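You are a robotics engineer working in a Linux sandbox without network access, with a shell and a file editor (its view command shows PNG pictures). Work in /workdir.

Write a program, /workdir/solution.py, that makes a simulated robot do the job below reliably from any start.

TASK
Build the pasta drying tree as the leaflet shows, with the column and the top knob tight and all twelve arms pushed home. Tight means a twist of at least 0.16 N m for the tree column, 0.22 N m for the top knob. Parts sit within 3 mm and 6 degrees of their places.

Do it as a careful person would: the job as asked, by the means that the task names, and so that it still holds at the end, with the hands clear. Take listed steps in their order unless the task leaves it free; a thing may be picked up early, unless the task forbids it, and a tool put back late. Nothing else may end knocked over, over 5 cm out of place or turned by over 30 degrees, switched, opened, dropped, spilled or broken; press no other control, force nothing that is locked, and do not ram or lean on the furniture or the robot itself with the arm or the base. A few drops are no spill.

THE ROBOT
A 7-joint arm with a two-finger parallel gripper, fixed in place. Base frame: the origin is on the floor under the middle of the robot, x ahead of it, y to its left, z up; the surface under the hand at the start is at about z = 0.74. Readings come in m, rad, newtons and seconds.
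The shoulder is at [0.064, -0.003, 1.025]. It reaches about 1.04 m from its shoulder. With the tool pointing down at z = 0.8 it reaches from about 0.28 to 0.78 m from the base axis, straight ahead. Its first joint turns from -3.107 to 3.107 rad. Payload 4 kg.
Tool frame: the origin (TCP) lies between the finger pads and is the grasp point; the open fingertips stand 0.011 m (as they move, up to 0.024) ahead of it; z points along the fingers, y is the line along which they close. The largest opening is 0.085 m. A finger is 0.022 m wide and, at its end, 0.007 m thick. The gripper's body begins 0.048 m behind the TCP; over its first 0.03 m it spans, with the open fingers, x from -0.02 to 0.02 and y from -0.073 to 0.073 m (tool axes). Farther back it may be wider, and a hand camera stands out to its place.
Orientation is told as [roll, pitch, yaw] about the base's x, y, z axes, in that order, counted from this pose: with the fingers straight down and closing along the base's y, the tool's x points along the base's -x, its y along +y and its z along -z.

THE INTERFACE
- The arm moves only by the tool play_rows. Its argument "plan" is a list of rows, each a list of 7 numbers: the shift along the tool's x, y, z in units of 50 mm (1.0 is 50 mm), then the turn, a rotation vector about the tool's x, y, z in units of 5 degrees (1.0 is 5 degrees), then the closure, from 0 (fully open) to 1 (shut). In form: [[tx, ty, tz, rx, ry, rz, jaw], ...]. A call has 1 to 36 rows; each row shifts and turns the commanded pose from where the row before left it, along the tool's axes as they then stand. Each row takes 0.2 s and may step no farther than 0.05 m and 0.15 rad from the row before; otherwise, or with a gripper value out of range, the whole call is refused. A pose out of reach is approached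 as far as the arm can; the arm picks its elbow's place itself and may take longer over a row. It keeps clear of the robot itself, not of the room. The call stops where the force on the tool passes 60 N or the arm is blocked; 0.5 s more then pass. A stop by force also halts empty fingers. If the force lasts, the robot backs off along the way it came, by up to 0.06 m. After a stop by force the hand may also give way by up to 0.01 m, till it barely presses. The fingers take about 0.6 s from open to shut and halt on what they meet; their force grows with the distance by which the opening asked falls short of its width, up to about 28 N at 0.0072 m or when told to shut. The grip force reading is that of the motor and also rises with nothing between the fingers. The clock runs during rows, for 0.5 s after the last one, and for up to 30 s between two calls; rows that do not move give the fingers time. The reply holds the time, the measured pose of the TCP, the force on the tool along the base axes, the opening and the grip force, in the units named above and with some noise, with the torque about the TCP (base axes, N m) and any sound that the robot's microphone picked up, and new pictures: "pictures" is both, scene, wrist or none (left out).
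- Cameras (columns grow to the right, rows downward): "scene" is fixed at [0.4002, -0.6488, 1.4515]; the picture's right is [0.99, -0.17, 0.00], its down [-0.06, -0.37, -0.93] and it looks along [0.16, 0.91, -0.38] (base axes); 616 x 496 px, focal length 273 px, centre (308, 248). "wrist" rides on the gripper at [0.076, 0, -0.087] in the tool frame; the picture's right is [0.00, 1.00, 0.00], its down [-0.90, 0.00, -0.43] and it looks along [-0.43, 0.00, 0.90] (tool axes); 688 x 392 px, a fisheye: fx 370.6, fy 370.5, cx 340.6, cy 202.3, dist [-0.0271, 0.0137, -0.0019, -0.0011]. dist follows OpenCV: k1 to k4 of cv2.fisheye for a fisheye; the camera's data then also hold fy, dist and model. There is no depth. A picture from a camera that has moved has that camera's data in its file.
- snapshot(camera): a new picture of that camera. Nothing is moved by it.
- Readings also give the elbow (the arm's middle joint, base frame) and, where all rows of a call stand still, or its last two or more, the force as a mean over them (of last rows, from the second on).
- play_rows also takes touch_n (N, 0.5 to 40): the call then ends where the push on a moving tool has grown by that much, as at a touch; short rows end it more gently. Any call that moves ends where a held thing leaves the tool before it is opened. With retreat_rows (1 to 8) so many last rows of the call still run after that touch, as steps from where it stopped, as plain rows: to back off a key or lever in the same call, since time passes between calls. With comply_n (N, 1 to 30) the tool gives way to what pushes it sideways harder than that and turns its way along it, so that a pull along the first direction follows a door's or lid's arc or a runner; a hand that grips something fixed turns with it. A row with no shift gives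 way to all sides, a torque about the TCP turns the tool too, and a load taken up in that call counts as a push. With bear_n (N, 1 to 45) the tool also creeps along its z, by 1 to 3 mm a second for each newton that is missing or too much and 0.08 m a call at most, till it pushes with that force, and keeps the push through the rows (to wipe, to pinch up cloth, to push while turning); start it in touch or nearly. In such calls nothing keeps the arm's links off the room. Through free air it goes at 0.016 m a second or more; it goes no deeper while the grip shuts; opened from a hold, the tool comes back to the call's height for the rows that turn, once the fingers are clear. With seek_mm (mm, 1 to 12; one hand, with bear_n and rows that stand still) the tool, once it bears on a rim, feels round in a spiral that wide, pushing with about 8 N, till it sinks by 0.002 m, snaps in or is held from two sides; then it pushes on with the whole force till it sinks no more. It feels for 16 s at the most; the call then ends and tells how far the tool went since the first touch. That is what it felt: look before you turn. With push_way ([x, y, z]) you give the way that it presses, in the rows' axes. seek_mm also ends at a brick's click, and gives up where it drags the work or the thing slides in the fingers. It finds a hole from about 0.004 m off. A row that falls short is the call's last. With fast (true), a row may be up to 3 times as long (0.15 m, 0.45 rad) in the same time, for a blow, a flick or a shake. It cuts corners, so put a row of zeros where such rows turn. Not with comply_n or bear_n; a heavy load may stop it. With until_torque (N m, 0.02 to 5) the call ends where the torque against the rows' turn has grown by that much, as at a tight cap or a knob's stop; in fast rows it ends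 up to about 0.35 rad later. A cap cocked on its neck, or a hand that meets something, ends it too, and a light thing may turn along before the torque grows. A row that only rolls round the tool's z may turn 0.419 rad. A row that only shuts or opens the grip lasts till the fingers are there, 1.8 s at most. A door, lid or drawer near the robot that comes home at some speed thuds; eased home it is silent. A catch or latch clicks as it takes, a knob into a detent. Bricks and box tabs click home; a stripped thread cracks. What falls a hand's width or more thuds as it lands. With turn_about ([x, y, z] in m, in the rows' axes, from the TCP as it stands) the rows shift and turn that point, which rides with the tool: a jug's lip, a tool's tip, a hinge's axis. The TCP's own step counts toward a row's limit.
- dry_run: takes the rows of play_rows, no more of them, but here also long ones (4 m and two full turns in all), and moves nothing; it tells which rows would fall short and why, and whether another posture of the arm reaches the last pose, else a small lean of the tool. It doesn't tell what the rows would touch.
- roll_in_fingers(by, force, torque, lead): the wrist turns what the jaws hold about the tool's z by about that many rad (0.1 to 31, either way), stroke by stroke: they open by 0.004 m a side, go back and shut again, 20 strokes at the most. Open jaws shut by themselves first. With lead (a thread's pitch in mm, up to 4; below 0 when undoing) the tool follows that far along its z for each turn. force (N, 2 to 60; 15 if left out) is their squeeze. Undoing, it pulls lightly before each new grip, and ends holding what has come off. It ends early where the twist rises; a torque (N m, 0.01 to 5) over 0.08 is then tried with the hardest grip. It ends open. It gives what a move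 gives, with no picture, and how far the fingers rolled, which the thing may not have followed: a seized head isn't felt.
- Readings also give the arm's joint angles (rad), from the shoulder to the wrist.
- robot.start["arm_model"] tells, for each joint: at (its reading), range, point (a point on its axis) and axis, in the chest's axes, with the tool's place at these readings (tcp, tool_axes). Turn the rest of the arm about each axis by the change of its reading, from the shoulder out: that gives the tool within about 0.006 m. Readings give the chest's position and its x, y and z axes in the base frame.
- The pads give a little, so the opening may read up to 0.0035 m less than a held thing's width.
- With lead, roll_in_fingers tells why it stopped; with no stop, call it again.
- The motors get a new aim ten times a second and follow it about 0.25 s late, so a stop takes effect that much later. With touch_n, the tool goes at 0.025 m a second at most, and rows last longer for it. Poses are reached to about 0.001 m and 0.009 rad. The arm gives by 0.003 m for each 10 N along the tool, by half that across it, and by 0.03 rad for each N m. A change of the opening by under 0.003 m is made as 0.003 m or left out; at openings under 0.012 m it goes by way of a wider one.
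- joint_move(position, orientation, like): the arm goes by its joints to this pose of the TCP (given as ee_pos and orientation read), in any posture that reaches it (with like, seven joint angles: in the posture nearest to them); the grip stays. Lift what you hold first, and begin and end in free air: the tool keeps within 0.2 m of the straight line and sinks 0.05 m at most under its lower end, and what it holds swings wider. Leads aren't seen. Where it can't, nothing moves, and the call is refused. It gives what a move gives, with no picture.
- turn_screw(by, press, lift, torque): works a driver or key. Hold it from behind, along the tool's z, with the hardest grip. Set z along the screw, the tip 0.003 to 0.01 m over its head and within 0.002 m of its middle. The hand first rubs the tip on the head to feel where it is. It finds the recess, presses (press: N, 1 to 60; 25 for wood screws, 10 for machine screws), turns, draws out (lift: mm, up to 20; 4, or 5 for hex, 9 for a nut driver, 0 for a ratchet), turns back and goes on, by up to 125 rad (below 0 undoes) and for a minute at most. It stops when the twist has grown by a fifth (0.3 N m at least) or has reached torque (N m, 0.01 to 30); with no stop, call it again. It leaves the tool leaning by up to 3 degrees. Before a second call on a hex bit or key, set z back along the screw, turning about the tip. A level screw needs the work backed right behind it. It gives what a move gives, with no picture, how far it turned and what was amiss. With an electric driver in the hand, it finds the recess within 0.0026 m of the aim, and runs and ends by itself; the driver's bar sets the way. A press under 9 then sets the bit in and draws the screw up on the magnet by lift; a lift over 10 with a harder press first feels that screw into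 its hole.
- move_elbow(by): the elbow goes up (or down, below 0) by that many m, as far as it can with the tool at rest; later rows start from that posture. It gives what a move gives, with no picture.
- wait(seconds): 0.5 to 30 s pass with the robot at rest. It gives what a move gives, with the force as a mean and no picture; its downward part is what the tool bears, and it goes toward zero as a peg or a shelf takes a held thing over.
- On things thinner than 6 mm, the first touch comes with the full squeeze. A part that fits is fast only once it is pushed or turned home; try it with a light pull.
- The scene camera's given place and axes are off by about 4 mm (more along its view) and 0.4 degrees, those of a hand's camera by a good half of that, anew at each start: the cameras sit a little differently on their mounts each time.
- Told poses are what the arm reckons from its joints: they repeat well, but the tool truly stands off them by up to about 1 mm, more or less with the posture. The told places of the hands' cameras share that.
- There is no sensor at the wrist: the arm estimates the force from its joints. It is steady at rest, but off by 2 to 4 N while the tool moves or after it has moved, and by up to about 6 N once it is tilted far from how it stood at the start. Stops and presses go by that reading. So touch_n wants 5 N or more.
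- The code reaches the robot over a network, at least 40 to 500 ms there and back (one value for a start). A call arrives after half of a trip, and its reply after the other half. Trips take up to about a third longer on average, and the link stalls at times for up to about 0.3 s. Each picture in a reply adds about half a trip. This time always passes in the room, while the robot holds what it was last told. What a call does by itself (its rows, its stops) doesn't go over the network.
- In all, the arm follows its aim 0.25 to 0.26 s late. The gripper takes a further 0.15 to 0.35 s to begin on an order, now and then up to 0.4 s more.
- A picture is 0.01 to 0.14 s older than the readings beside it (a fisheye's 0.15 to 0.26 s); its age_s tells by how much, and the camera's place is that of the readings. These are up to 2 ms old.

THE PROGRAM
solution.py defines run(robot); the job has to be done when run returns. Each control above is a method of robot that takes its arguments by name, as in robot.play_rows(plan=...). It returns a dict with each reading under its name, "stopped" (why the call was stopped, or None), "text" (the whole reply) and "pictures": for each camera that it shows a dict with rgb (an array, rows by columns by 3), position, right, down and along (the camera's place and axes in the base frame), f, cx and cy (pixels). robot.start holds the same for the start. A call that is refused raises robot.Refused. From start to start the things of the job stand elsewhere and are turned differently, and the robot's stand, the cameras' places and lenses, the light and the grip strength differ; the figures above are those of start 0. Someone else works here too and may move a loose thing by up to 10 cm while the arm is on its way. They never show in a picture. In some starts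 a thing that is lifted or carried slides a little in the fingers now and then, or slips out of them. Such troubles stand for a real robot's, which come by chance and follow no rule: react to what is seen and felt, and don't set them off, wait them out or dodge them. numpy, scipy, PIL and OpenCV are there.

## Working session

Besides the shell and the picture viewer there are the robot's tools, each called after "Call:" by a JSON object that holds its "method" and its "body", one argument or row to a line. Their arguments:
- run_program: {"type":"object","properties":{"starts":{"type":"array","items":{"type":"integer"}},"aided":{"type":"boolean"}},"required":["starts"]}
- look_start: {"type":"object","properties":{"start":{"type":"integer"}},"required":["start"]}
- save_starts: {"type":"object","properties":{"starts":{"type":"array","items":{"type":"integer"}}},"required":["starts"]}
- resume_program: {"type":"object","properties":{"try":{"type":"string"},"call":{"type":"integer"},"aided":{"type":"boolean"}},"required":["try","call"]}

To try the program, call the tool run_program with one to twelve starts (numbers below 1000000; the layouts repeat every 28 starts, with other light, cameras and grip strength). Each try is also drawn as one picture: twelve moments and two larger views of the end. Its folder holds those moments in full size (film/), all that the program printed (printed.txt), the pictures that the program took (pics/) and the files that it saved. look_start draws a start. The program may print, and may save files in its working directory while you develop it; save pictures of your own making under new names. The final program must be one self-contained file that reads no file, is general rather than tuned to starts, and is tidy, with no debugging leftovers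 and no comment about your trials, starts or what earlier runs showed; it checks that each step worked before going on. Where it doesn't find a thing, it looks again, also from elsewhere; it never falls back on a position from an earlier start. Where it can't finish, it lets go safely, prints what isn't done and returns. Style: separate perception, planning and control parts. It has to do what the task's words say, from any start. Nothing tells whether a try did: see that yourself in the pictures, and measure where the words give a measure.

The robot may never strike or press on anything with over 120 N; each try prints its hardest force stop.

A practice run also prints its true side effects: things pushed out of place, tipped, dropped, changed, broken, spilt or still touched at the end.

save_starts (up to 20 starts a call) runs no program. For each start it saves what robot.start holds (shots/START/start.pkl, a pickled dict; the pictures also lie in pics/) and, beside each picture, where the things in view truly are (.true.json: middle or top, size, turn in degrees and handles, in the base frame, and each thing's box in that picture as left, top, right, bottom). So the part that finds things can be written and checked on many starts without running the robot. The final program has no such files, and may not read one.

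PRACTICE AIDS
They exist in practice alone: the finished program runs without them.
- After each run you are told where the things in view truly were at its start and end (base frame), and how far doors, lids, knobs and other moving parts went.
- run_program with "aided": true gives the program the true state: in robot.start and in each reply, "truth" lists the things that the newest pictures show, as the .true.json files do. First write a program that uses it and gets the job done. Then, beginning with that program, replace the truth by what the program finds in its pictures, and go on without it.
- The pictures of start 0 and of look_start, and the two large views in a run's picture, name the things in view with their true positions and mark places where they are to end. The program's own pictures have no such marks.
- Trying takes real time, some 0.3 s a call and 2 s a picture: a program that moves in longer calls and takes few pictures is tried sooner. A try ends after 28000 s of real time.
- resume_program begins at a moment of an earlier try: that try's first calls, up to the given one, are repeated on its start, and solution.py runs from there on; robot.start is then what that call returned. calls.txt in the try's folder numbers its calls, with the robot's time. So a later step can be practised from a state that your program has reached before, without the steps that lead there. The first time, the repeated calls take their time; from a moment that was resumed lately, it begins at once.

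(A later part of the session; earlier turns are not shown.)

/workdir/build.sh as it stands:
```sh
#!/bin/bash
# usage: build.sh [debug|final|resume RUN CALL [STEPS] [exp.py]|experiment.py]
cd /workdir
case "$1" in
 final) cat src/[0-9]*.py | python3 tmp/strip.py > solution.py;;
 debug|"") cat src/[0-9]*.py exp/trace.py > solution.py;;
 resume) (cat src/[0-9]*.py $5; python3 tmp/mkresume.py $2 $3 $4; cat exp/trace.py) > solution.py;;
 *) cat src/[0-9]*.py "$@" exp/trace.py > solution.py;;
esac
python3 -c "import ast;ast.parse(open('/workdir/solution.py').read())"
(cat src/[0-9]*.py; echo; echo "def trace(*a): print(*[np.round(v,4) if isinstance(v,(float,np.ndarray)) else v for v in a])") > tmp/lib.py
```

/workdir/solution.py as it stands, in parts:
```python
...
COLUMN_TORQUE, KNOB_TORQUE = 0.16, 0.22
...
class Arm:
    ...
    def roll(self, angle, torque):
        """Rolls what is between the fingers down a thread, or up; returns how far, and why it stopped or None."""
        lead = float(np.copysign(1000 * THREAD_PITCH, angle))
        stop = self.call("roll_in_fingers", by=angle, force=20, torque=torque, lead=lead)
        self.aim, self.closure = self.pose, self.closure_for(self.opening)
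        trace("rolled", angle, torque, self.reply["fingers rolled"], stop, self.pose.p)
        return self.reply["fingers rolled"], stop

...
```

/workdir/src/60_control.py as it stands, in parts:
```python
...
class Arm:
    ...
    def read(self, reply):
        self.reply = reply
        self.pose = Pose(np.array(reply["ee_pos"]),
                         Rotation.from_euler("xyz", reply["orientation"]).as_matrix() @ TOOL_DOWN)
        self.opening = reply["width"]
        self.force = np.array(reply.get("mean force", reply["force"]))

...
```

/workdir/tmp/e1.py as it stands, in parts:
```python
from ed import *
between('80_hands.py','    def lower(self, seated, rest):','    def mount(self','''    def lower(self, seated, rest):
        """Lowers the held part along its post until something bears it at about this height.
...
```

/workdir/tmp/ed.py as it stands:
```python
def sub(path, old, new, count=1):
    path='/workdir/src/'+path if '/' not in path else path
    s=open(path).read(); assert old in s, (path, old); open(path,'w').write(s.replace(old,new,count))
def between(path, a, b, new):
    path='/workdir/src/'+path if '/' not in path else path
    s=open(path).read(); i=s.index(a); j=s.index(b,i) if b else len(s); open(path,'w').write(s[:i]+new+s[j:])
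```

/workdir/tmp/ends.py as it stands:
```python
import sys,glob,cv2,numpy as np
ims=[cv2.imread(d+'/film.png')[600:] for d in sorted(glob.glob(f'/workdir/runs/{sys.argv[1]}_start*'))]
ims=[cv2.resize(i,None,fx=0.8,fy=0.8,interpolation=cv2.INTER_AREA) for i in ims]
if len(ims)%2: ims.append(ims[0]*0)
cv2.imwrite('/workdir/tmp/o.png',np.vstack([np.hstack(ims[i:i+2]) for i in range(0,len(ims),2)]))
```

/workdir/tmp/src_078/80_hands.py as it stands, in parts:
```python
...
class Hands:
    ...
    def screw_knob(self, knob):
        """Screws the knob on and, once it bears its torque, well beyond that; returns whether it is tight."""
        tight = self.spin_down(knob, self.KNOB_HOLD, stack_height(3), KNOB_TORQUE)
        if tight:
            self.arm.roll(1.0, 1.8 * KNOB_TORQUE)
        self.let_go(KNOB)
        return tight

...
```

```bash
cd /workdir/tmp; cat > e.py <<'EOF'
from ed import *
sub('80_hands.py','''        if tight:
            self.arm.roll(1.0, 1.8 * KNOB_TORQUE)
''','''        for margin in (1.8, 1.8, 1.4):
            if not tight or self.arm.roll(1.0, margin * KNOB_TORQUE)[1]:
                break
''')
EOF
python3 e.py; cd ..; ./build.sh final && python3 tmp/lint.py; cp -r src tmp/src_079; cp solution.py tmp/final_079.py; grep -n -i -E "trace|pickle|open\(|truth|start [0-9]|debug" solution.py; cat tmp/strip.py; grep -n "def seat_knob" -A26 solution.py | head -70
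```

```text
2946 lines
"""Removes the trace(...) statements from the program on stdin."""
import ast, sys
src = sys.stdin.read()
drop = set()
for node in ast.walk(ast.parse(src)):
    if isinstance(node, ast.Expr) and isinstance(node.value, ast.Call) and getattr(node.value.func, "id", "") == "trace":
        drop |= set(range(node.lineno, node.end_lineno + 1))
out = "".join(l for i, l in enumerate(src.splitlines(True), 1) if i not in drop).rstrip() + "\n"
assert "trace" not in out
ast.parse(out)
sys.stdout.write(out)
2602:    def seat_knob(self, knob):
2603-        """Screws the knob down until it barely bears, so that it still comes loose before the column does."""
2604-        self.spin_down(knob, self.KNOB_HOLD, stack_height(3), self.SEATING_TORQUE)
2605-        self.let_go(KNOB)
2606-
2607-    def ease_knob(self, knob):
2608-        """Undoes the seated knob by a third of a turn, which frees the hubs."""
2609-        self.reach_round(knob, [self.KNOB_HOLD], 1.5)
2610-        self.arm.roll(-2.0, 5 * self.SEATING_TORQUE)
2611-        self.let_go(KNOB)
2612-
2613-    def screw_knob(self, knob):
2614-        """Screws the knob on and, once it bears its torque, well beyond that; returns whether it is tight."""
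2615-        tight = self.spin_down(knob, self.KNOB_HOLD, stack_height(3), KNOB_TORQUE)
2616-        for margin in (1.8, 1.8, 1.4):
2617-            if not tight or self.arm.roll(1.0, margin * KNOB_TORQUE)[1]:
2618-                break
2619-        self.let_go(KNOB)
2620-        return tight
2621-
2622-    def screw_column(self, column):
2623-        """Spins the column down by its rod and tightens it by its shaft; returns whether it is tight.
2624-
2625-        The torque on a leaning hand is only roughly known. So two short strokes in a row have to meet about twice
2626-        the torque, and a last one goes on until the fingers slip, with a grip too light to turn the base.
2627-        """
2628-        self.spin_down(column, grasp(ROD, 0.0, 0.0, COLUMN.length - 0.035), TABLE_Z + BASE_HEIGHT, self.RUNNING_TORQUE)
--
2892:    def seat_knob(self):
2893-        """Screws the knob down lightly; if it drags a hub round as it lands, it is eased to set that right."""
2894-        knob = self.scene.built(KNOB)[0]
2895-        for _ in range(3):
2896-            self.hands.seat_knob(knob)
2897-            self.eyes.check_tree()
2898-            if np.ptp(self.stagger_errors()) < self.DRAG_TOLERANCE:
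2899-                break
2900-            self.hands.ease_knob(knob)
2901-            self.stagger_hubs()
2902-
2903-    def screw_knob(self):
2904-        self.screw_tight(self.hands.screw_knob, self.scene.built(KNOB)[0])
2905-
2906-    def free_arms(self):
2907-        """Pushes out the arms that lie cornered, while the tree is still slim; what fails is left for later."""
2908-        for _ in range(3):
2909-            cornered = [arm for arm in self.scene.of_kind(ARM)
2910-                        if self.scene.trust(arm) > 0.6 and self.planner.cornered(arm)]
2911-            if not cornered:
2912-                break
2913-            try:
2914-                self.hands.shove(max(cornered, key=self.scene.trust))
2915-            except Trouble as trouble:
2916-                print(f"Trouble while making room at an arm: {trouble}.")
2917-                self.eyes.take_stock(self.eyes.sweep())
2918-
```

Call:
{"method": "run_program", "body": {
  "starts": [631,632,633,634,635,636]
}}

```text
start 631: the program ran to its end; ended at 1517 s after 586 calls; force stops 0; side effects: none; picture: runs/079_start631/film.png
truly, at the start (base frame, m): marble base middle [0.254, 0.368, 0.759], turned -58.0 degrees; arm hub middle [0.054, 0.401, 0.754], turned -10.0 degrees; tree spacer middle [0.447, 0.32, 0.75], turned -45.0 degrees; drying arm middle [0.146, 0.721, 0.762], turned -135.0 degrees; drying arm middle [0.05, 0.8, 0.746], turned 50.0 degrees; drying arm middle [-0.12, 0.68, 0.746], turned 43.0 degrees; drying arm middle [0.143, 0.656, 0.762], turned 45.0 degrees; arm hub middle [-0.028, 0.569, 0.754], turned 140.0 degrees; tree spacer middle [0.385, 0.206, 0.75], turned 21.0 degrees; drying arm middle [0.172, 0.627, 0.762], turned 45.0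 degrees; drying arm middle [0.332, 0.612, 0.746], turned -161.0 degrees; drying arm middle [0.504, 0.266, 0.762], turned 50.0 degrees; drying arm middle [0.537, 0.239, 0.762], turned 50.0 degrees; arm hub middle [0.142, 0.493, 0.754], turned -165.0 degrees; tree spacer middle [0.327, 0.134, 0.75], turned -76.0 degrees; drying arm middle [0.555, 0.154, 0.762], turned 66.0 degrees
truly, at the end (base frame, m): marble base middle [0.254, 0.368, 0.759], turned -58.0 degrees; arm hub middle [0.253, 0.369, 0.946], turned 141.0 degrees; tree spacer middle [0.254, 0.368, 1.018], turned -15.0 degrees; drying arm middle [0.197, 0.299, 0.941], turned -129.0 degrees; drying arm middle [0.342, 0.354, 0.989], turned -10.0 degrees; drying arm middle [0.184, 0.425, 0.943], turned -39.0 degrees; drying arm middle [0.282, 0.284, 0.893], turned 108.0 degrees; arm hub middle [0.254, 0.369, 0.994], turned 80.0 degrees; drying arm middle [0.224, 0.452, 0.894], turned -71.0 degrees; drying arm middle [0.17, 0.336, 0.895], turned -159.0 degrees; drying arm middle [0.336, 0.401, 0.894], turned 21.0 degrees; drying arm middle [0.309, 0.439, 0.941], turned 52.0 degrees; arm hub middle [0.253, 0.368, 0.898], turned -159.0 degrees; drying arm middle [0.271, 0.457, 0.99], turned 78.0 degrees; drying arm middle [0.166, 0.385, 0.991], turned -10.0 degrees; drying arm middle [0.24, 0.28, 0.991], turned 81.0 degrees
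Trouble while fitting the bottom spacer: the fingers closed to 0 mm and not on the spacer.
Trouble while fitting arm 1 of the middle hub: the arm has shifted in the fingers.
Trouble while fitting arm 3 of the top hub: the arm has shifted in the fingers.
The tree is built.

start 632: the program ran to its end; ended at 2183 s after 768 calls; force stops 0; side effects: none; picture: runs/079_start632/film.png
truly, at the start (base frame, m): marble base middle [0.111, 0.317, 0.759], turned -129.0 degrees; arm hub middle [-0.255, 0.381, 0.754], turned -114.0 degrees; tree spacer middle [0.21, 0.516, 0.75], turned -28.0 degrees; drying arm middle [-0.068, 0.516, 0.746], turned -87.0 degrees; drying arm middle [0.054, 0.487, 0.746], turned 13.0 degrees; drying arm middle [-0.234, 0.52, 0.762], turned 94.0 degrees; drying arm middle [-0.392, 0.442, 0.746], turned 166.0 degrees; arm hub middle [-0.363, 0.347, 0.754], turned 35.0 degrees; tree spacer middle [0.596, 0.275, 0.75], turned 45.0 degrees; drying arm middle [-0.148, 0.525, 0.762], turned 94.0 degrees; drying arm middle [-0.386, 0.577, 0.746], turned -115.0 degrees; drying arm middle [0.42, 0.497, 0.752], turned -175.0 degrees; drying arm middle [0.379, 0.348, 0.746], turned -174.0 degrees; arm hub middle [-0.079, 0.375, 0.754], turned 121.0 degrees; tree spacer middle [0.564, 0.353, 0.75], turned 5.0 degrees; drying arm middle [0.222, 0.629, 0.746], turned 156.0 degrees
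truly, at the end (base frame, m): marble base middle [0.111, 0.317, 0.759], turned -129.0 degrees; arm hub middle [0.111, 0.317, 0.946], turned -140.0 degrees; drying arm middle [0.143, 0.401, 0.989], turned 68.0 degrees; drying arm middle [0.2, 0.337, 0.893], turned 13.0 degrees; drying arm middle [0.054, 0.386, 0.941], turned -51.0 degrees; drying arm middle [0.194, 0.286, 0.989], turned 160.0 degrees; arm hub middle [0.11, 0.317, 0.994], turned -21.0 degrees; drying arm middle [0.13, 0.23, 0.894], turned -77.0 degrees; drying arm middle [0.076, 0.235, 0.989], turned -113.0 degrees; drying arm middle [0.179, 0.375, 0.941], turned -140.0 degrees; drying arm middle [0.023, 0.303, 0.894], turned 9.0 degrees; arm hub middle [0.111, 0.317, 0.898], turned 101.0 degrees; tree spacer middle [0.11, 0.317, 1.018], turned 51.0 degrees; drying arm middle [0.172, 0.251, 0.941], turned 134.0 degrees; drying arm middle [0.027, 0.35, 0.989], turned -21.0 degrees; drying arm middle [0.099, 0.406, 0.893], turned 97.0 degrees
Trouble while fitting the bottom hub: the fingers closed to 0 mm and not on the hub.
Trouble while fitting arm 4 of the middle hub: the arm does not go into its hole.
Trouble while fitting arm 4 of the middle hub: the arm has shifted in the fingers.
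Trouble while fitting arm 4 of the middle hub: the arm does not go into its hole.
The tree is built.

start 633: the program ran to its end; ended at 1560 s after 563 calls; force stops 0; side effects: none; picture: runs/079_start633/film.png
truly, at the start (base frame, m): marble base middle [0.455, 0.07, 0.759], turned -90.0 degrees; arm hub middle [0.365, 0.499, 0.754], turned 167.0 degrees; tree spacer middle [0.645, 0.022, 0.75], turned 171.0 degrees; drying arm middle [0.482, 0.587, 0.75], turned -82.0 degrees; drying arm middle [0.545, 0.376, 0.752], turned -75.0 degrees; drying arm middle [0.628, 0.461, 0.757], turned -151.0 degrees; drying arm middle [0.258, 0.365, 0.746], turned 102.0 degrees; arm hub middle [0.297, 0.058, 0.754], turned 146.0 degrees; tree spacer middle [0.355, -0.313, 0.75], turned -174.0 degrees; drying arm middle [0.672, 0.19, 0.746], turned 96.0 degrees; drying arm middle [0.458, 0.29, 0.755], turned 1.0 degrees; drying arm middle [0.393, -0.066, 0.746], turned 12.0 degrees; drying arm middle [0.637, -0.094, 0.746], turned -94.0 degrees; arm hub middle [0.399, 0.206, 0.754], turned 166.0 degrees; tree spacer middle [0.269, -0.061, 0.75], turned -99.0 degrees; drying arm middle [0.405, -0.414, 0.746], turned -5.0 degrees
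truly, at the end (base frame, m): marble base middle [0.455, 0.069, 0.759], turned -95.0 degrees; arm hub middle [0.455, 0.07, 0.994], turned -29.0 degrees; drying arm middle [0.412, -0.009, 0.989], turned -119.0 degrees; drying arm middle [0.5, -0.008, 0.941], turned -60.0 degrees; drying arm middle [0.376, 0.112, 0.989], turned 151.0 degrees; drying arm middle [0.411, 0.147, 0.943], turned 119.0 degrees; arm hub middle [0.455, 0.069, 0.898], turned 90.0 degrees; tree spacer middle [0.455, 0.069, 1.018], turned -141.0 degrees; drying arm middle [0.365, 0.068, 0.893], turned -180.0 degrees; drying arm middle [0.456, -0.02, 0.894], turned -90.0 degrees; drying arm middle [0.544, 0.065, 0.893], turned -4.0 degrees; drying arm middle [0.451, 0.159, 0.895], turned 93.0 degrees; arm hub middle [0.455, 0.069, 0.946], turned -60.0 degrees; drying arm middle [0.497, 0.148, 0.991], turned 62.0 degrees; drying arm middle [0.377, 0.025, 0.941], turned -150.0 degrees; drying arm middle [0.533, 0.027, 0.991], turned -28.0 degrees
Trouble while fitting the bottom hub: the fingers met something on their way to a part.
The tree is built.

start 634: the program ran to its end; ended at 1775 s after 667 calls; force stops 0; side effects: none; picture: runs/079_start634/film.png
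truly, at the start (base frame, m): marble base middle [0.435, 0.301, 0.759], turned -28.0 degrees; arm hub middle [0.052, 0.55, 0.754], turned 4.0 degrees; tree spacer middle [0.371, 0.085, 0.75], turned -74.0 degrees; drying arm middle [0.373, 0.581, 0.746], turned -116.0 degrees; drying arm middle [0.096, 0.733, 0.746], turned -100.0 degrees; drying arm middle [0.193, 0.616, 0.762], turned 55.0 degrees; drying arm middle [0.273, 0.26, 0.746], turned -55.0 degrees; arm hub middle [0.138, 0.433, 0.754], turned 63.0 degrees; tree spacer middle [0.284, 0.168, 0.75], turned -163.0 degrees; drying arm middle [0.263, 0.566, 0.762], turned 55.0 degrees; drying arm middle [0.298, 0.541, 0.762], turned 55.0 degrees; drying arm middle [0.602, 0.197, 0.762], turned 45.0 degrees; drying arm middle [0.569, -0.005, 0.746], turned 80.0 degrees; arm hub middle [0.311, 0.422, 0.754], turned 49.0 degrees; tree spacer middle [0.797, -0.049, 0.75], turned 0.0 degrees; drying arm middle [0.585, 0.245, 0.746], turned -125.0 degrees
truly, at the end (base frame, m): marble base middle [0.435, 0.301, 0.759], turned -29.0 degrees; arm hub middle [0.436, 0.302, 0.946], turned 63.0 degrees; drying arm middle [0.436, 0.391, 0.991], turned -91.0 degrees; drying arm middle [0.346, 0.299, 0.991], turned -179.0 degrees; drying arm middle [0.398, 0.221, 0.941], turned 65.0 degrees; drying arm middle [0.39, 0.379, 0.893], turned -59.0 degrees; arm hub middle [0.436, 0.302, 0.994], turned -179.0 degrees; drying arm middle [0.479, 0.38, 0.941], turned 61.0 degrees; drying arm middle [0.517, 0.264, 0.941], turned -25.0 degrees; drying arm middle [0.486, 0.228, 0.894], turned -55.0 degrees; drying arm middle [0.358, 0.345, 0.941], turned 150.0 degrees; arm hub middle [0.436, 0.302, 0.898], turned -58.0 degrees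; tree spacer middle [0.435, 0.301, 1.018], turned 20.0 degrees; drying arm middle [0.511, 0.351, 0.894], turned -147.0 degrees; drying arm middle [0.359, 0.255, 0.893], turned -149.0 degrees; drying arm middle [0.437, 0.212, 0.989], turned 91.0 degrees
Trouble while setting the column on its stud: the column has left the fingers.
Trouble while fitting the bottom hub: the hub has left the fingers.
Trouble while fitting the middle hub: the fingers closed to 0 mm and not on the hub.
The tree is built.

start 635: the program ran to its end; ended at 1373 s after 526 calls; force stops 0; side effects: none; picture: runs/079_start635/film.png
truly, at the start (base frame, m): marble base middle [0.382, -0.006, 0.759], turned -55.0 degrees; arm hub middle [0.313, 0.41, 0.754], turned 155.0 degrees; tree spacer middle [0.312, -0.181, 0.75], turned -76.0 degrees; drying arm middle [0.507, 0.385, 0.762], turned 2.0 degrees; drying arm middle [0.533, 0.305, 0.764], turned 172.0 degrees; drying arm middle [0.462, 0.439, 0.746], turned 179.0 degrees; drying arm middle [0.511, 0.255, 0.762], turned 2.0 degrees; arm hub middle [0.354, 0.282, 0.754], turned -145.0 degrees; tree spacer middle [0.407, -0.354, 0.75], turned -89.0 degrees; drying arm middle [0.513, 0.214, 0.762], turned 2.0 degrees; drying arm middle [0.543, 0.084, 0.749], turned -74.0 degrees; drying arm middle [0.58, -0.08, 0.746], turned 53.0 degrees; drying arm middle [0.375, -0.526, 0.746], turned 21.0 degrees; arm hub middle [0.336, 0.177, 0.754], turned 23.0 degrees; tree spacer middle [0.318, -0.3, 0.75], turned 126.0 degrees; drying arm middle [0.515, -0.324, 0.762], turned 0.0 degrees
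truly, at the end (base frame, m): marble base middle [0.382, -0.006, 0.759], turned -55.0 degrees; arm hub middle [0.382, -0.007, 0.994], turned 79.0 degrees; drying arm middle [0.367, -0.095, 0.989], turned -100.0 degrees; drying arm middle [0.325, -0.075, 0.942], turned 50.0 degrees; drying arm middle [0.4, 0.081, 0.991], turned 78.0 degrees; drying arm middle [0.451, -0.063, 0.941], turned -39.0 degrees; arm hub middle [0.382, -0.007, 0.946], turned 141.0 degrees; tree spacer middle [0.382, -0.007, 1.018], turned -45.0 degrees; drying arm middle [0.298, -0.038, 0.895], turned -160.0 degrees; drying arm middle [0.349, 0.076, 0.893], turned -68.0 degrees; drying arm middle [0.464, 0.029, 0.894], turned 24.0 degrees; drying arm middle [0.312, 0.049, 0.941], turned -39.0 degrees; arm hub middle [0.382, -0.007, 0.898], turned 21.0 degrees; drying arm middle [0.441, 0.06, 0.941], turned 49.0 degrees; drying arm middle [0.418, -0.089, 0.894], turned 115.0 degrees; drying arm middle [0.47, -0.024, 0.989], turned -11.0 degrees
The tree is built.

start 636: the program ran to its end; ended at 1383 s after 554 calls; force stops 0; side effects: none; picture: runs/079_start636/film.png
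truly, at the start (base frame, m): marble base middle [0.436, -0.009, 0.759], turned -96.0 degrees; arm hub middle [0.279, 0.472, 0.754], turned -98.0 degrees; tree spacer middle [0.28, -0.28, 0.75], turned -104.0 degrees; drying arm middle [0.404, 0.348, 0.746], turned -85.0 degrees; drying arm middle [0.398, 0.542, 0.746], turned 153.0 degrees; drying arm middle [0.636, 0.403, 0.746], turned 131.0 degrees; drying arm middle [0.618, 0.257, 0.76], turned -178.0 degrees; arm hub middle [0.287, 0.061, 0.754], turned 46.0 degrees; tree spacer middle [0.655, -0.205, 0.75], turned -91.0 degrees; drying arm middle [0.336, 0.15, 0.746], turned 160.0 degrees; drying arm middle [0.643, 0.079, 0.746], turned 0.0 degrees; drying arm middle [0.657, -0.084, 0.746], turned -86.0 degrees; drying arm middle [0.583, -0.052, 0.746], turned 81.0 degrees; arm hub middle [0.333, 0.322, 0.754], turned -45.0 degrees; tree spacer middle [0.502, -0.51, 0.75], turned 52.0 degrees; drying arm middle [0.39, -0.387, 0.746], turned -90.0 degrees
truly, at the end (base frame, m): marble base middle [0.436, -0.009, 0.759], turned -96.0 degrees; arm hub middle [0.435, -0.008, 0.994], turned -18.0 degrees; tree spacer middle [0.436, -0.008, 0.97], turned -26.0 degrees; drying arm middle [0.502, 0.051, 0.943], turned -138.0 degrees; drying arm middle [0.375, 0.058, 0.943], turned 133.0 degrees; drying arm middle [0.368, -0.068, 0.943], turned 42.0 degrees; drying arm middle [0.463, 0.077, 0.991], turned 72.0 degrees; arm hub middle [0.435, -0.008, 0.898], turned 102.0 degrees; tree spacer middle [0.435, -0.009, 0.922], turned -73.0 degrees; drying arm middle [0.35, 0.019, 0.989], turned 162.0 degrees; drying arm middle [0.455, -0.096, 0.893], turned -77.0 degrees; drying arm middle [0.347, -0.026, 0.894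], turned -169.0 degrees; drying arm middle [0.412, 0.078, 0.893], turned 106.0 degrees; arm hub middle [0.435, -0.008, 0.946], turned -138.0 degrees; tree spacer middle [0.435, -0.008, 1.018], turned 97.0 degrees; drying arm middle [0.491, -0.078, 0.941], turned -52.0 degrees
Trouble while fitting arm 3 of the bottom hub: the fingers met something on their way to a part.
The tree is built.
```

```bash
cd /workdir; cat > tmp/judge.py <<'EOF'
import sys,numpy as np
w=lambda x,p:(x+p/2)%p-p/2
for line in sys.stdin.read().strip().split('\n'):
    name,rest=line.split(':'); T=[(t.split()[0],np.array(t.split()[1:],float)) for t in rest.split(';')]
    base=[v for k,v in T if k=='b'][0]; hubs=sorted([v for k,v in T if k=='h'],key=lambda v:v[2]); arms=[v for k,v in T if k=='a']
    e=[w(h[3]-hubs[0][3]-30*i,90) for i,h in enumerate(hubs)]
    out,tilt=[],[]
    for a in arms:
        h=min(hubs,key=lambda h:abs(h[2]-a[2])); out.append(np.hypot(*(a[:2]-h[:2]))-89.5)
        tilt.append(np.hypot(w(a[3]-h[3],90),np.degrees((h[2]-a[2])/75)))
    print(name,'stagger err',e,'hub z',[h[2] for h in hubs],'hub off %.1f'%max(np.hypot(*(h[:2]-base[:2])) for h in hubs),len(arms),'arms listed: out %.1f..%.1f'%(min(out),max(out)),'max tilt %.1f'%max(tilt))
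EOF
python3 tmp/judge.py <<'EOF'
631: b 254 368 759 -58; h 253 369 946 141; a 197 299 941 -129; a 342 354 989 -10; a 184 425 943 -39; a 282 284 893 108; h 254 369 994 80; a 224 452 894 -71; a 170 336 895 -159; a 336 401 894 21; a 309 439 941 52; h 253 368 898 -159; a 271 457 990 78; a 166 385 991 -10; a 240 280 991 81
632: b 111 317 759 -129; h 111 317 946 -140; a 143 401 989 68; a 200 337 893 13; a 54 386 941 -51; a 194 286 989 160; h 110 317 994 -21; a 130 230 894 -77; a 76 235 989 -113; a 179 375 941 -140; a 23 303 894 9; h 111 317 898 101; a 172 251 941 134; a 27 350 989 -21; a 99 406 893 97
633: b 455 69 759 -95; h 455 70 994 -29; a 412 -9 989 -119; a 500 -8 941 -60; a 376 112 989 151; a 411 147 943 119; h 455 69 898 90; a 365 68 893 -180; a 456 -20 894 -90; a 544 65 893 -4; a 451 159 895 93; h 455 69 946 -60; a 497 148 991 62; a 377 25 941 -150; a 533 27 991 -28
634: b 435 301 759 -29; h 436 302 946 63; a 436 391 991 -91; a 346 299 991 -179; a 398 221 941 65; a 390 379 893 -59; h 436 302 994 -179; a 479 380 941 61; a 517 264 941 -25; a 486 228 894 -55; a 358 345 941 150; h 436 302 898 -58; a 511 351 894 -147; a 359 255 893 -149; a 437 212 989 91
635: b 382 -6 759 -55; h 382 -7 994 79; a 367 -95 989 -100; a 325 -75 942 50; a 400 81 991 78; a 451 -63 941 -39; h 382 -7 946 141; a 298 -38 895 -160; a 349 76 893 -68; a 464 29 894 24; a 312 49 941 -39; h 382 -7 898 21; a 441 60 941 49; a 418 -89 894 115; a 470 -24 989 -11
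636: b 436 -9 759 -96; h 435 -8 994 -18; a 502 51 943 -138; a 375 58 943 133; a 368 -68 943 42; a 463 77 991 72; h 435 -8 898 102; a 350 19 989 162; a 455 -96 893 -77; a 347 -26 894 -169; a 412 78 893 106; h 435 -8 946 -138; a 491 -78 941 -52
EOF
python3 tmp/ends.py 079
```

```text
631 stagger err [np.float64(0.0), np.float64(0.0), np.float64(-1.0)] hub z [np.float64(898.0), np.float64(946.0), np.float64(994.0)] hub off 1.4 11 arms listed: out -0.6..0.6 max tilt 4.9
632 stagger err [np.float64(0.0), np.float64(-1.0), np.float64(-2.0)] hub z [np.float64(898.0), np.float64(946.0), np.float64(994.0)] hub off 1.0 11 arms listed: out -0.7..1.7 max tilt 5.5
633 stagger err [np.float64(0.0), np.float64(0.0), np.float64(1.0)] hub z [np.float64(898.0), np.float64(946.0), np.float64(994.0)] hub off 1.0 11 arms listed: out -0.9..0.6 max tilt 5.5
634 stagger err [np.float64(0.0), np.float64(1.0), np.float64(-1.0)] hub z [np.float64(898.0), np.float64(946.0), np.float64(994.0)] hub off 1.4 11 arms listed: out -0.5..0.7 max tilt 4.9
635 stagger err [np.float64(0.0), np.float64(0.0), np.float64(-2.0)] hub z [np.float64(898.0), np.float64(946.0), np.float64(994.0)] hub off 1.0 11 arms listed: out -0.8..0.3 max tilt 5.0
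636 stagger err [np.float64(0.0), np.float64(0.0), np.float64(0.0)] hub z [np.float64(898.0), np.float64(946.0), np.float64(994.0)] hub off 1.4 9 arms listed: out -0.5..0.7 max tilt 5.5
```

View /workdir/tmp/o.png

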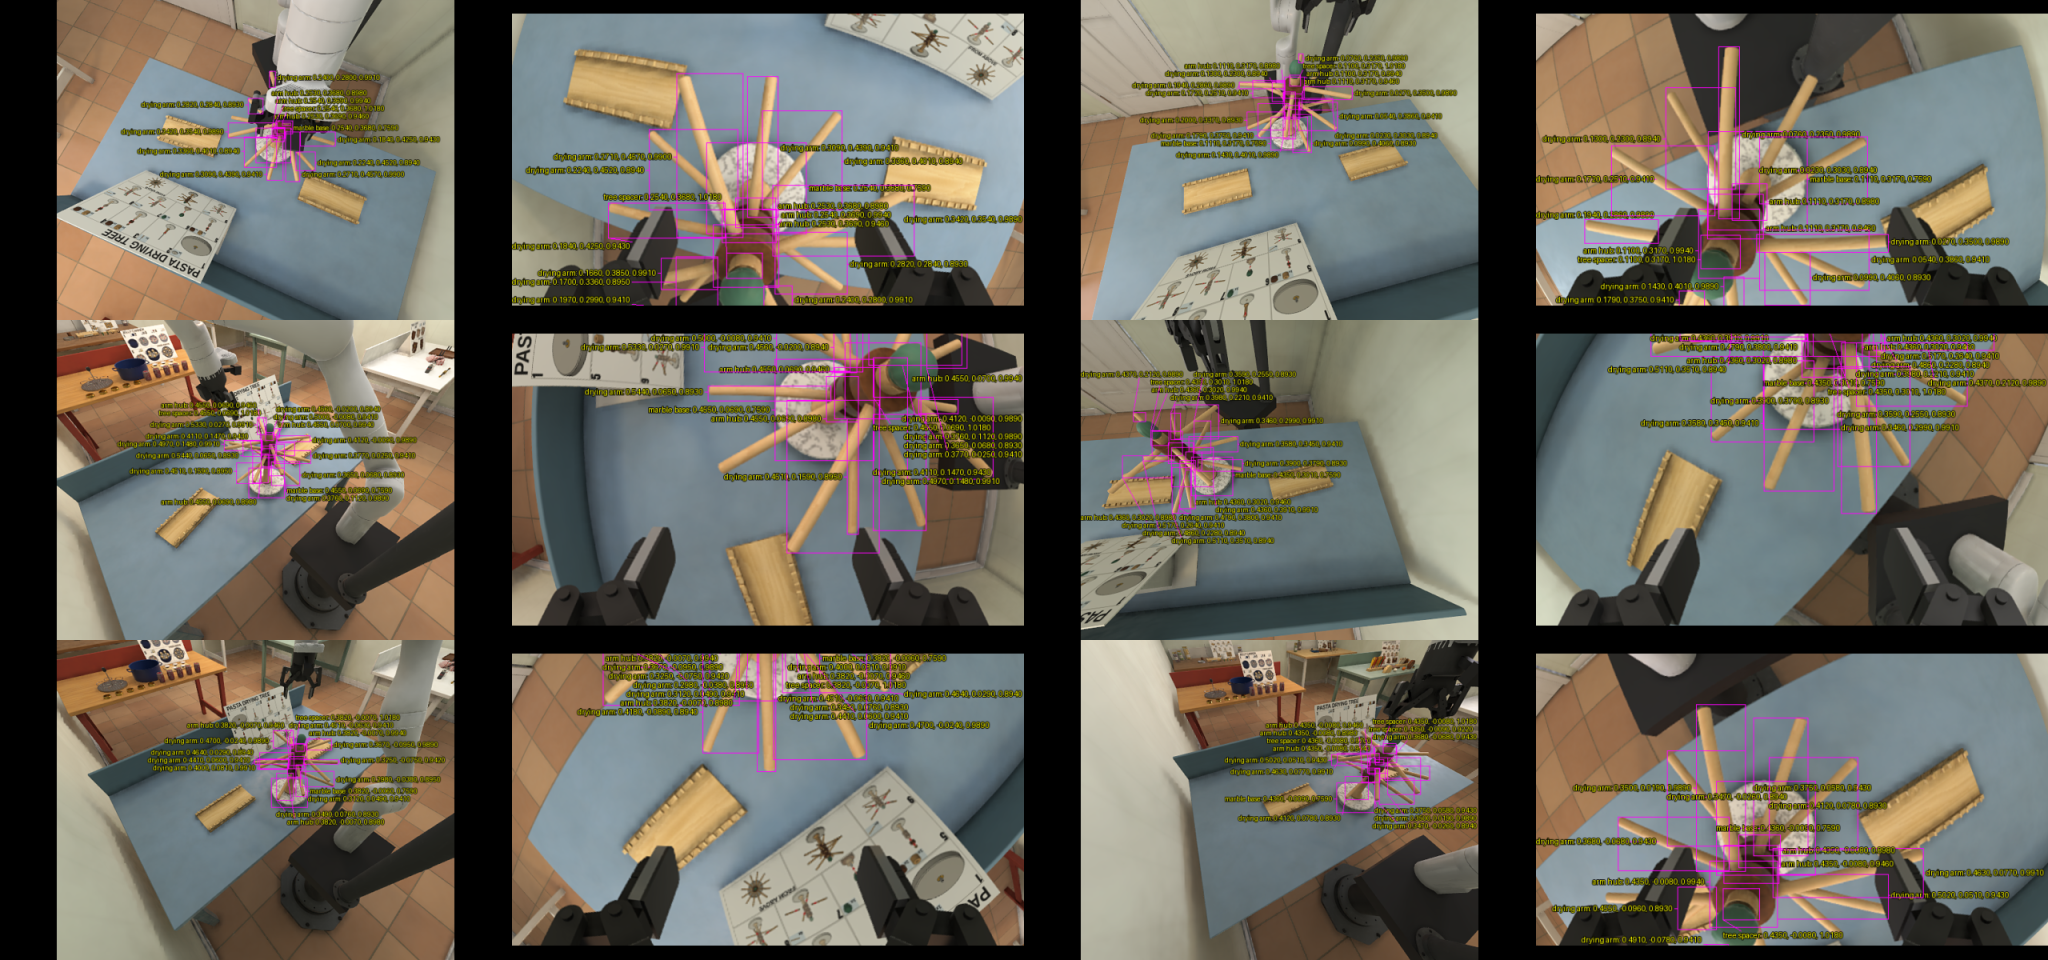

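Call:
{"method": "run_program", "body": {
  "starts": [637,638,639,640,641,642]
}}

```text
start 637: the program ran to its end; ended at 1583 s after 602 calls; force stops 0; side effects: none; picture: runs/080_start637/film.png
truly, at the start (base frame, m): marble base middle [0.327, 0.26, 0.759], turned 153.0 degrees; arm hub middle [0.001, 0.685, 0.754], turned -152.0 degrees; tree spacer middle [0.59, 0.413, 0.75], turned -174.0 degrees; drying arm middle [0.21, 0.701, 0.761], turned -135.0 degrees; drying arm middle [0.192, 0.63, 0.762], turned 41.0 degrees; drying arm middle [0.22, 0.598, 0.762], turned 41.0 degrees; drying arm middle [0.249, 0.564, 0.762], turned 41.0 degrees; arm hub middle [0.085, 0.528, 0.754], turned 111.0 degrees; tree spacer middle [0.589, 0.041, 0.75], turned 50.0 degrees; drying arm middle [0.17, 0.739, 0.746], turned 58.0 degrees; drying arm middle [0.393, 0.58, 0.754], turned 61.0 degrees; drying arm middle [0.494, 0.511, 0.746], turned -83.0 degrees; drying arm middle [0.814, 0.102, 0.746], turned -110.0 degrees; arm hub middle [0.154, 0.337, 0.754], turned 9.0 degrees; tree spacer middle [0.487, 0.176, 0.75], turned -173.0 degrees; drying arm middle [0.644, 0.168, 0.762], turned 47.0 degrees
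truly, at the end (base frame, m): marble base middle [0.326, 0.265, 0.759], turned 146.0 degrees; arm hub middle [0.326, 0.265, 0.994], turned 150.0 degrees; drying arm middle [0.248, 0.309, 0.989], turned 150.0 degrees; drying arm middle [0.37, 0.343, 0.989], turned -120.0 degrees; drying arm middle [0.327, 0.353, 0.893], turned 88.0 degrees; drying arm middle [0.415, 0.262, 0.894], turned -2.0 degrees; arm hub middle [0.325, 0.265, 0.946], turned -149.0 degrees; tree spacer middle [0.325, 0.265, 1.018], turned 52.0 degrees; drying arm middle [0.248, 0.221, 0.941], turned 29.0 degrees; drying arm middle [0.332, 0.175, 0.893], turned 95.0 degrees; drying arm middle [0.402, 0.312, 0.941], turned -149.0 degrees; drying arm middle [0.404, 0.222, 0.989], turned -29.0 degrees; arm hub middle [0.326, 0.264, 0.898], turned 1.0 degrees; drying arm middle [0.282, 0.188, 0.989], turned 61.0 degrees; drying arm middle [0.282, 0.343, 0.941], turned 118.0 degrees; drying arm middle [0.371, 0.189, 0.941], turned 121.0 degrees
Trouble while fitting arm 1 of the bottom hub: the arm has shifted in the fingers.
Trouble while fitting arm 2 of the bottom hub: the arm has shifted in the fingers.
Trouble while fitting arm 2 of the middle hub: the arm has shifted in the fingers.
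Trouble while fitting arm 4 of the top hub: the arm is no longer where it was seen.
The tree is built.

start 638: the program ran to its end; ended at 1424 s after 512 calls; force stops 0; side effects: none; picture: runs/080_start638/film.png
truly, at the start (base frame, m): marble base middle [0.389, 0.347, 0.759], turned -48.0 degrees; arm hub middle [0.093, 0.548, 0.754], turned -60.0 degrees; tree spacer middle [0.523, 0.418, 0.75], turned -42.0 degrees; drying arm middle [0.159, 0.674, 0.762], turned 53.0 degrees; drying arm middle [0.142, 0.774, 0.746], turned -137.0 degrees; drying arm middle [0.228, 0.622, 0.762], turned 53.0 degrees; drying arm middle [0.263, 0.595, 0.762], turned 53.0 degrees; arm hub middle [0.299, 0.229, 0.754], turned -33.0 degrees; tree spacer middle [0.569, 0.059, 0.75], turned 148.0 degrees; drying arm middle [0.296, 0.57, 0.762], turned 53.0 degrees; drying arm middle [0.484, 0.541, 0.746], turned 7.0 degrees; drying arm middle [0.709, -0.03, 0.746], turned 67.0 degrees; drying arm middle [0.619, 0.355, 0.746], turned 156.0 degrees; arm hub middle [0.193, 0.385, 0.754], turned 121.0 degrees; tree spacer middle [0.494, 0.037, 0.75], turned 119.0 degrees; drying arm middle [0.69, 0.372, 0.746], turned -46.0 degrees
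truly, at the end (base frame, m): marble base middle [0.389, 0.347, 0.759], turned -48.0 degrees; arm hub middle [0.39, 0.347, 0.994], turned -89.0 degrees; drying arm middle [0.35, 0.266, 0.941], turned 64.0 degrees; drying arm middle [0.3, 0.346, 0.989], turned -179.0 degrees; drying arm middle [0.309, 0.385, 0.942], turned -25.0 degrees; drying arm middle [0.436, 0.27, 0.893], turned -59.0 degrees; arm hub middle [0.39, 0.346, 0.898], turned -59.0 degrees; tree spacer middle [0.39, 0.347, 1.018], turned 180.0 degrees; drying arm middle [0.465, 0.394, 0.894], turned 33.0 degrees; drying arm middle [0.314, 0.299, 0.893], turned 33.0 degrees; drying arm middle [0.467, 0.301, 0.942], turned -31.0 degrees; drying arm middle [0.39, 0.437, 0.99], turned 90.0 degrees; arm hub middle [0.39, 0.346, 0.946], turned -118.0 degrees; drying arm middle [0.479, 0.35, 0.989], turned -178.0 degrees; drying arm middle [0.346, 0.425, 0.893], turned -61.0 degrees; drying arm middle [0.394, 0.258, 0.989], turned 93.0 degrees
The tree is built.

start 639: the program ran to its end; ended at 1612 s after 554 calls; force stops 0; side effects: none; picture: runs/080_start639/film.png
truly, at the start (base frame, m): marble base middle [0.439, 0.228, 0.759], turned 44.0 degrees; arm hub middle [0.028, 0.549, 0.754], turned 53.0 degrees; tree spacer middle [0.331, 0.292, 0.75], turned 178.0 degrees; drying arm middle [0.081, 0.62, 0.746], turned -56.0 degrees; drying arm middle [0.405, 0.637, 0.746], turned -36.0 degrees; drying arm middle [0.127, 0.736, 0.746], turned 69.0 degrees; drying arm middle [0.24, 0.4, 0.746], turned -180.0 degrees; arm hub middle [0.109, 0.484, 0.754], turned -148.0 degrees; tree spacer middle [0.553, 0.039, 0.75], turned 161.0 degrees; drying arm middle [0.333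, 0.542, 0.762], turned 39.0 degrees; drying arm middle [0.361, 0.509, 0.762], turned 39.0 degrees; drying arm middle [0.649, 0.22, 0.752], turned 137.0 degrees; drying arm middle [0.549, 0.416, 0.746], turned -149.0 degrees; arm hub middle [0.464, 0.44, 0.754], turned -18.0 degrees; tree spacer middle [0.599, 0.106, 0.75], turned -156.0 degrees; drying arm middle [0.868, 0.081, 0.746], turned -149.0 degrees
truly, at the end (base frame, m): marble base middle [0.439, 0.228, 0.759], turned 44.0 degrees; arm hub middle [0.439, 0.228, 0.946], turned -149.0 degrees; drying arm middle [0.391, 0.303, 0.942], turned -57.0 degrees; drying arm middle [0.517, 0.183, 0.989], turned -29.0 degrees; drying arm middle [0.363, 0.273, 0.989], turned -31.0 degrees; drying arm middle [0.529, 0.231, 0.894], turned -177.0 degrees; arm hub middle [0.439, 0.227, 0.994], turned 150.0 degrees; tree spacer middle [0.439, 0.227, 1.018], turned -167.0 degrees; drying arm middle [0.514, 0.277, 0.941], turned 34.0 degrees; drying arm middle [0.444, 0.138, 0.893], turned -87.0 degrees; drying arm middle [0.351, 0.226, 0.894], turned -179.0 degrees; drying arm middle [0.44, 0.316, 0.894], turned -91.0 degrees; arm hub middle [0.44, 0.227, 0.898], turned 90.0 degrees; drying arm middle [0.361, 0.184, 0.943], turned -151.0 degrees; drying arm middle [0.486, 0.303, 0.991], turned -122.0 degrees; drying arm middle [0.486, 0.151, 0.943], turned -58.0 degrees
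Trouble while fitting arm 1 of the top hub: the arm has shifted in the fingers.
The tree is built.

start 640: the program ran to its end; ended at 1352 s after 537 calls; force stops 0; side effects: sk arm9 is still touched; picture: runs/080_start640/film.png
truly, at the start (base frame, m): marble base middle [0.436, -0.039, 0.759], turned -86.0 degrees; arm hub middle [0.319, 0.29, 0.754], turned 24.0 degrees; tree spacer middle [0.291, -0.077, 0.75], turned 163.0 degrees; drying arm middle [0.289, 0.471, 0.746], turned 131.0 degrees; drying arm middle [0.498, 0.447, 0.746], turned 38.0 degrees; drying arm middle [0.391, 0.357, 0.746], turned 94.0 degrees; drying arm middle [0.5, 0.235, 0.761], turned 7.0 degrees; arm hub middle [0.297, 0.116, 0.754], turned 134.0 degrees; tree spacer middle [0.265, -0.189, 0.75], turned 2.0 degrees; drying arm middle [0.666, 0.141, 0.746], turned -179.0 degrees; drying arm middle [0.633, 0.269, 0.746], turned -81.0 degrees; drying arm middle [0.314, -0.201, 0.746], turned -93.0 degrees; drying arm middle [0.594, -0.291, 0.759], turned 3.0 degrees; arm hub middle [0.418, 0.097, 0.754], turned 174.0 degrees; tree spacer middle [0.274, -0.029, 0.75], turned 178.0 degrees; drying arm middle [0.595, -0.475, 0.746], turned -13.0 degrees
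truly, at the end (base frame, m): marble base middle [0.435, -0.04, 0.759], turned -88.0 degrees; arm hub middle [0.434, -0.041, 0.994], turned -32.0 degrees; tree spacer middle [0.435, -0.04, 0.922], turned 119.0 degrees; drying arm middle [0.48, 0.036, 0.991], turned 59.0 degrees; drying arm middle [0.396, 0.04, 0.941], turned 115.0 degrees; drying arm middle [0.516, -0.004, 0.941], turned 23.0 degrees; drying arm middle [0.437, 0.049, 0.895], turned 89.0 degrees; arm hub middle [0.435, -0.041, 0.946], turned 27.0 degrees; tree spacer middle [0.435, -0.04, 1.018], turned 14.0 degrees; drying arm middle [0.346, -0.034, 0.895], turned -4.0 degrees; drying arm middle [0.472, -0.123, 0.941], turned -66.0 degrees; drying arm middle [0.431, -0.13, 0.893], turned -92.0 degrees; drying arm middle [0.354, -0.08, 0.941], turned 25.0 degrees; arm hub middle [0.435, -0.041, 0.898], turned 178.0 degrees; tree spacer middle [0.435, -0.04, 0.97], turned 148.0 degrees; drying arm middle [0.389, -0.117, 0.989], turned 59.0 degrees
Trouble while fitting arm 4 of the middle hub: the arm has shifted in the fingers.
Trouble while fitting arm 4 of the top hub: the arm has shifted in the fingers.
Trouble while fitting arm 4 of the top hub: the arm cannot be brought to its place as it is held.
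Trouble while fitting arm 4 of the top hub: the arm cannot be brought to its place as it is held.
Trouble while fitting arm 4 of the top hub: the arm cannot be brought to its place as it is held.
Trouble while fitting arm 4 of the top hub: the arm cannot be brought to its place as it is held.
Trouble while fitting arm 4 of the top hub: the arm cannot be brought to its place as it is held.
Trouble while fitting arm 4 of the top hub: the arm cannot be brought to its place as it is held.
Trouble while fitting arm 4 of the top hub: the arm cannot be brought to its place as it is held.
Trouble while fitting arm 4 of the top hub: the arm cannot be brought to its place as it is held.
Trouble while fitting arm 4 of the top hub: the arm cannot be brought to its place as it is held.
Not done: fitting arm 4 of the top hub; checking that all arms are home.

start 641: the program ran to its end; ended at 1844 s after 676 calls; force stops 0; side effects: none; picture: runs/080_start641/film.png
truly, at the start (base frame, m): marble base middle [0.264, 0.373, 0.759], turned 27.0 degrees; arm hub middle [0.185, 0.845, 0.754], turned 106.0 degrees; tree spacer middle [0.49, 0.091, 0.75], turned -137.0 degrees; drying arm middle [-0.005, 0.722, 0.746], turned 20.0 degrees; drying arm middle [0.152, 0.718, 0.762], turned 45.0 degrees; drying arm middle [0.383, 0.656, 0.746], turned -135.0 degrees; drying arm middle [0.116, 0.585, 0.746], turned 147.0 degrees; arm hub middle [0.045, 0.504, 0.754], turned -154.0 degrees; tree spacer middle [0.388, 0.177, 0.75], turned -21.0 degrees; drying arm middle [0.44, 0.595, 0.746], turned 33.0 degrees; drying arm middle [0.53, 0.491, 0.746], turned -47.0 degrees; drying arm middle [0.51, 0.343, 0.746], turned 32.0 degrees; drying arm middle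 [0.608, 0.367, 0.76], turned -134.0 degrees; arm hub middle [-0.018, 0.563, 0.754], turned -131.0 degrees; tree spacer middle [0.348, 0.131, 0.75], turned 84.0 degrees; drying arm middle [0.633, 0.245, 0.762], turned 44.0 degrees
truly, at the end (base frame, m): marble base middle [0.263, 0.374, 0.759], turned 28.0 degrees; arm hub middle [0.263, 0.374, 0.994], turned 78.0 degrees; tree spacer middle [0.263, 0.375, 1.018], turned -91.0 degrees; drying arm middle [0.194, 0.432, 0.941], turned -40.0 degrees; drying arm middle [0.177, 0.395, 0.989], turned -13.0 degrees; drying arm middle [0.348, 0.405, 0.893], turned -160.0 degrees; drying arm middle [0.29, 0.29, 0.894], turned 107.0 degrees; arm hub middle [0.263, 0.375, 0.898], turned -71.0 degrees; drying arm middle [0.178, 0.347, 0.893], turned 18.0 degrees; drying arm middle [0.231, 0.459, 0.893], turned -68.0 degrees; drying arm middle [0.35, 0.354, 0.991], turned -13.0 degrees; drying arm middle [0.285, 0.461, 0.991], turned -104.0 degrees; arm hub middle [0.263, 0.375, 0.946], turned 50.0 degrees; drying arm middle [0.247, 0.286, 0.989], turned 80.0 degrees; drying arm middle [0.332, 0.319, 0.943], turned -38.0 degrees; drying arm middle [0.203, 0.308, 0.941], turned 48.0 degrees
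Trouble while fitting the bottom hub: the hub has left the fingers.
Trouble while fitting arm 4 of the bottom hub: the arm has left the fingers.
The tree is built.

start 642: the program ran to its end; ended at 1397 s after 574 calls; force stops 0; side effects: none; picture: runs/080_start642/film.png
truly, at the start (base frame, m): marble base middle [0.414, 0.371, 0.759], turned -45.0 degrees; arm hub middle [-0.048, 0.627, 0.754], turned 151.0 degrees; tree spacer middle [0.377, 0.189, 0.75], turned -112.0 degrees; drying arm middle [0.108, 0.769, 0.746], turned 19.0 degrees; drying arm middle [0.414, 0.665, 0.746], turned -130.0 degrees; drying arm middle [0.228, 0.475, 0.746], turned -9.0 degrees; drying arm middle [0.175, 0.648, 0.752], turned -57.0 degrees; arm hub middle [0.066, 0.543, 0.754], turned 94.0 degrees; tree spacer middle [0.59, 0.034, 0.75], turned 6.0 degrees; drying arm middle [0.284, 0.303, 0.746], turned 153.0 degrees; drying arm middle [0.451, 0.542, 0.746], turned 109.0 degrees; drying arm middle [0.596, 0.3, 0.749], turned 81.0 degrees; drying arm middle [0.649, 0.224, 0.762], turned 53.0 degrees; arm hub middle [0.152, 0.409, 0.754], turned -134.0 degrees; tree spacer middle [0.512, 0.236, 0.75], turned -32.0 degrees; drying arm middle [0.701, -0.045, 0.746], turned -172.0 degrees
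truly, at the end (base frame, m): marble base middle [0.414, 0.371, 0.759], turned -46.0 degrees; arm hub middle [0.415, 0.371, 0.946], turned -17.0 degrees; drying arm middle [0.434, 0.284, 0.991], turned 103.0 degrees; drying arm middle [0.326, 0.355, 0.989], turned -170.0 degrees; drying arm middle [0.344, 0.315, 0.893], turned 39.0 degrees; drying arm middle [0.444, 0.456, 0.941], turned 70.0 degrees; arm hub middle [0.414, 0.371, 0.994], turned -168.0 degrees; tree spacer middle [0.415, 0.371, 1.018], turned 62.0 degrees; drying arm middle [0.471, 0.303, 0.895], turned 130.0 degrees; drying arm middle [0.481, 0.429, 0.894], turned 40.0 degrees; drying arm middle [0.355, 0.438, 0.894], turned 131.0 degrees; drying arm middle [0.329, 0.397, 0.941], turned 163.0 degrees; arm hub middle [0.414, 0.371, 0.898], turned -139.0 degrees; drying arm middle [0.398, 0.459, 0.991], turned -80.0 degrees; drying arm middle [0.39, 0.285, 0.941], turned -106.0 degrees; drying arm middle [0.5, 0.345, 0.941], turned 163.0 degrees
The tree is built.
```

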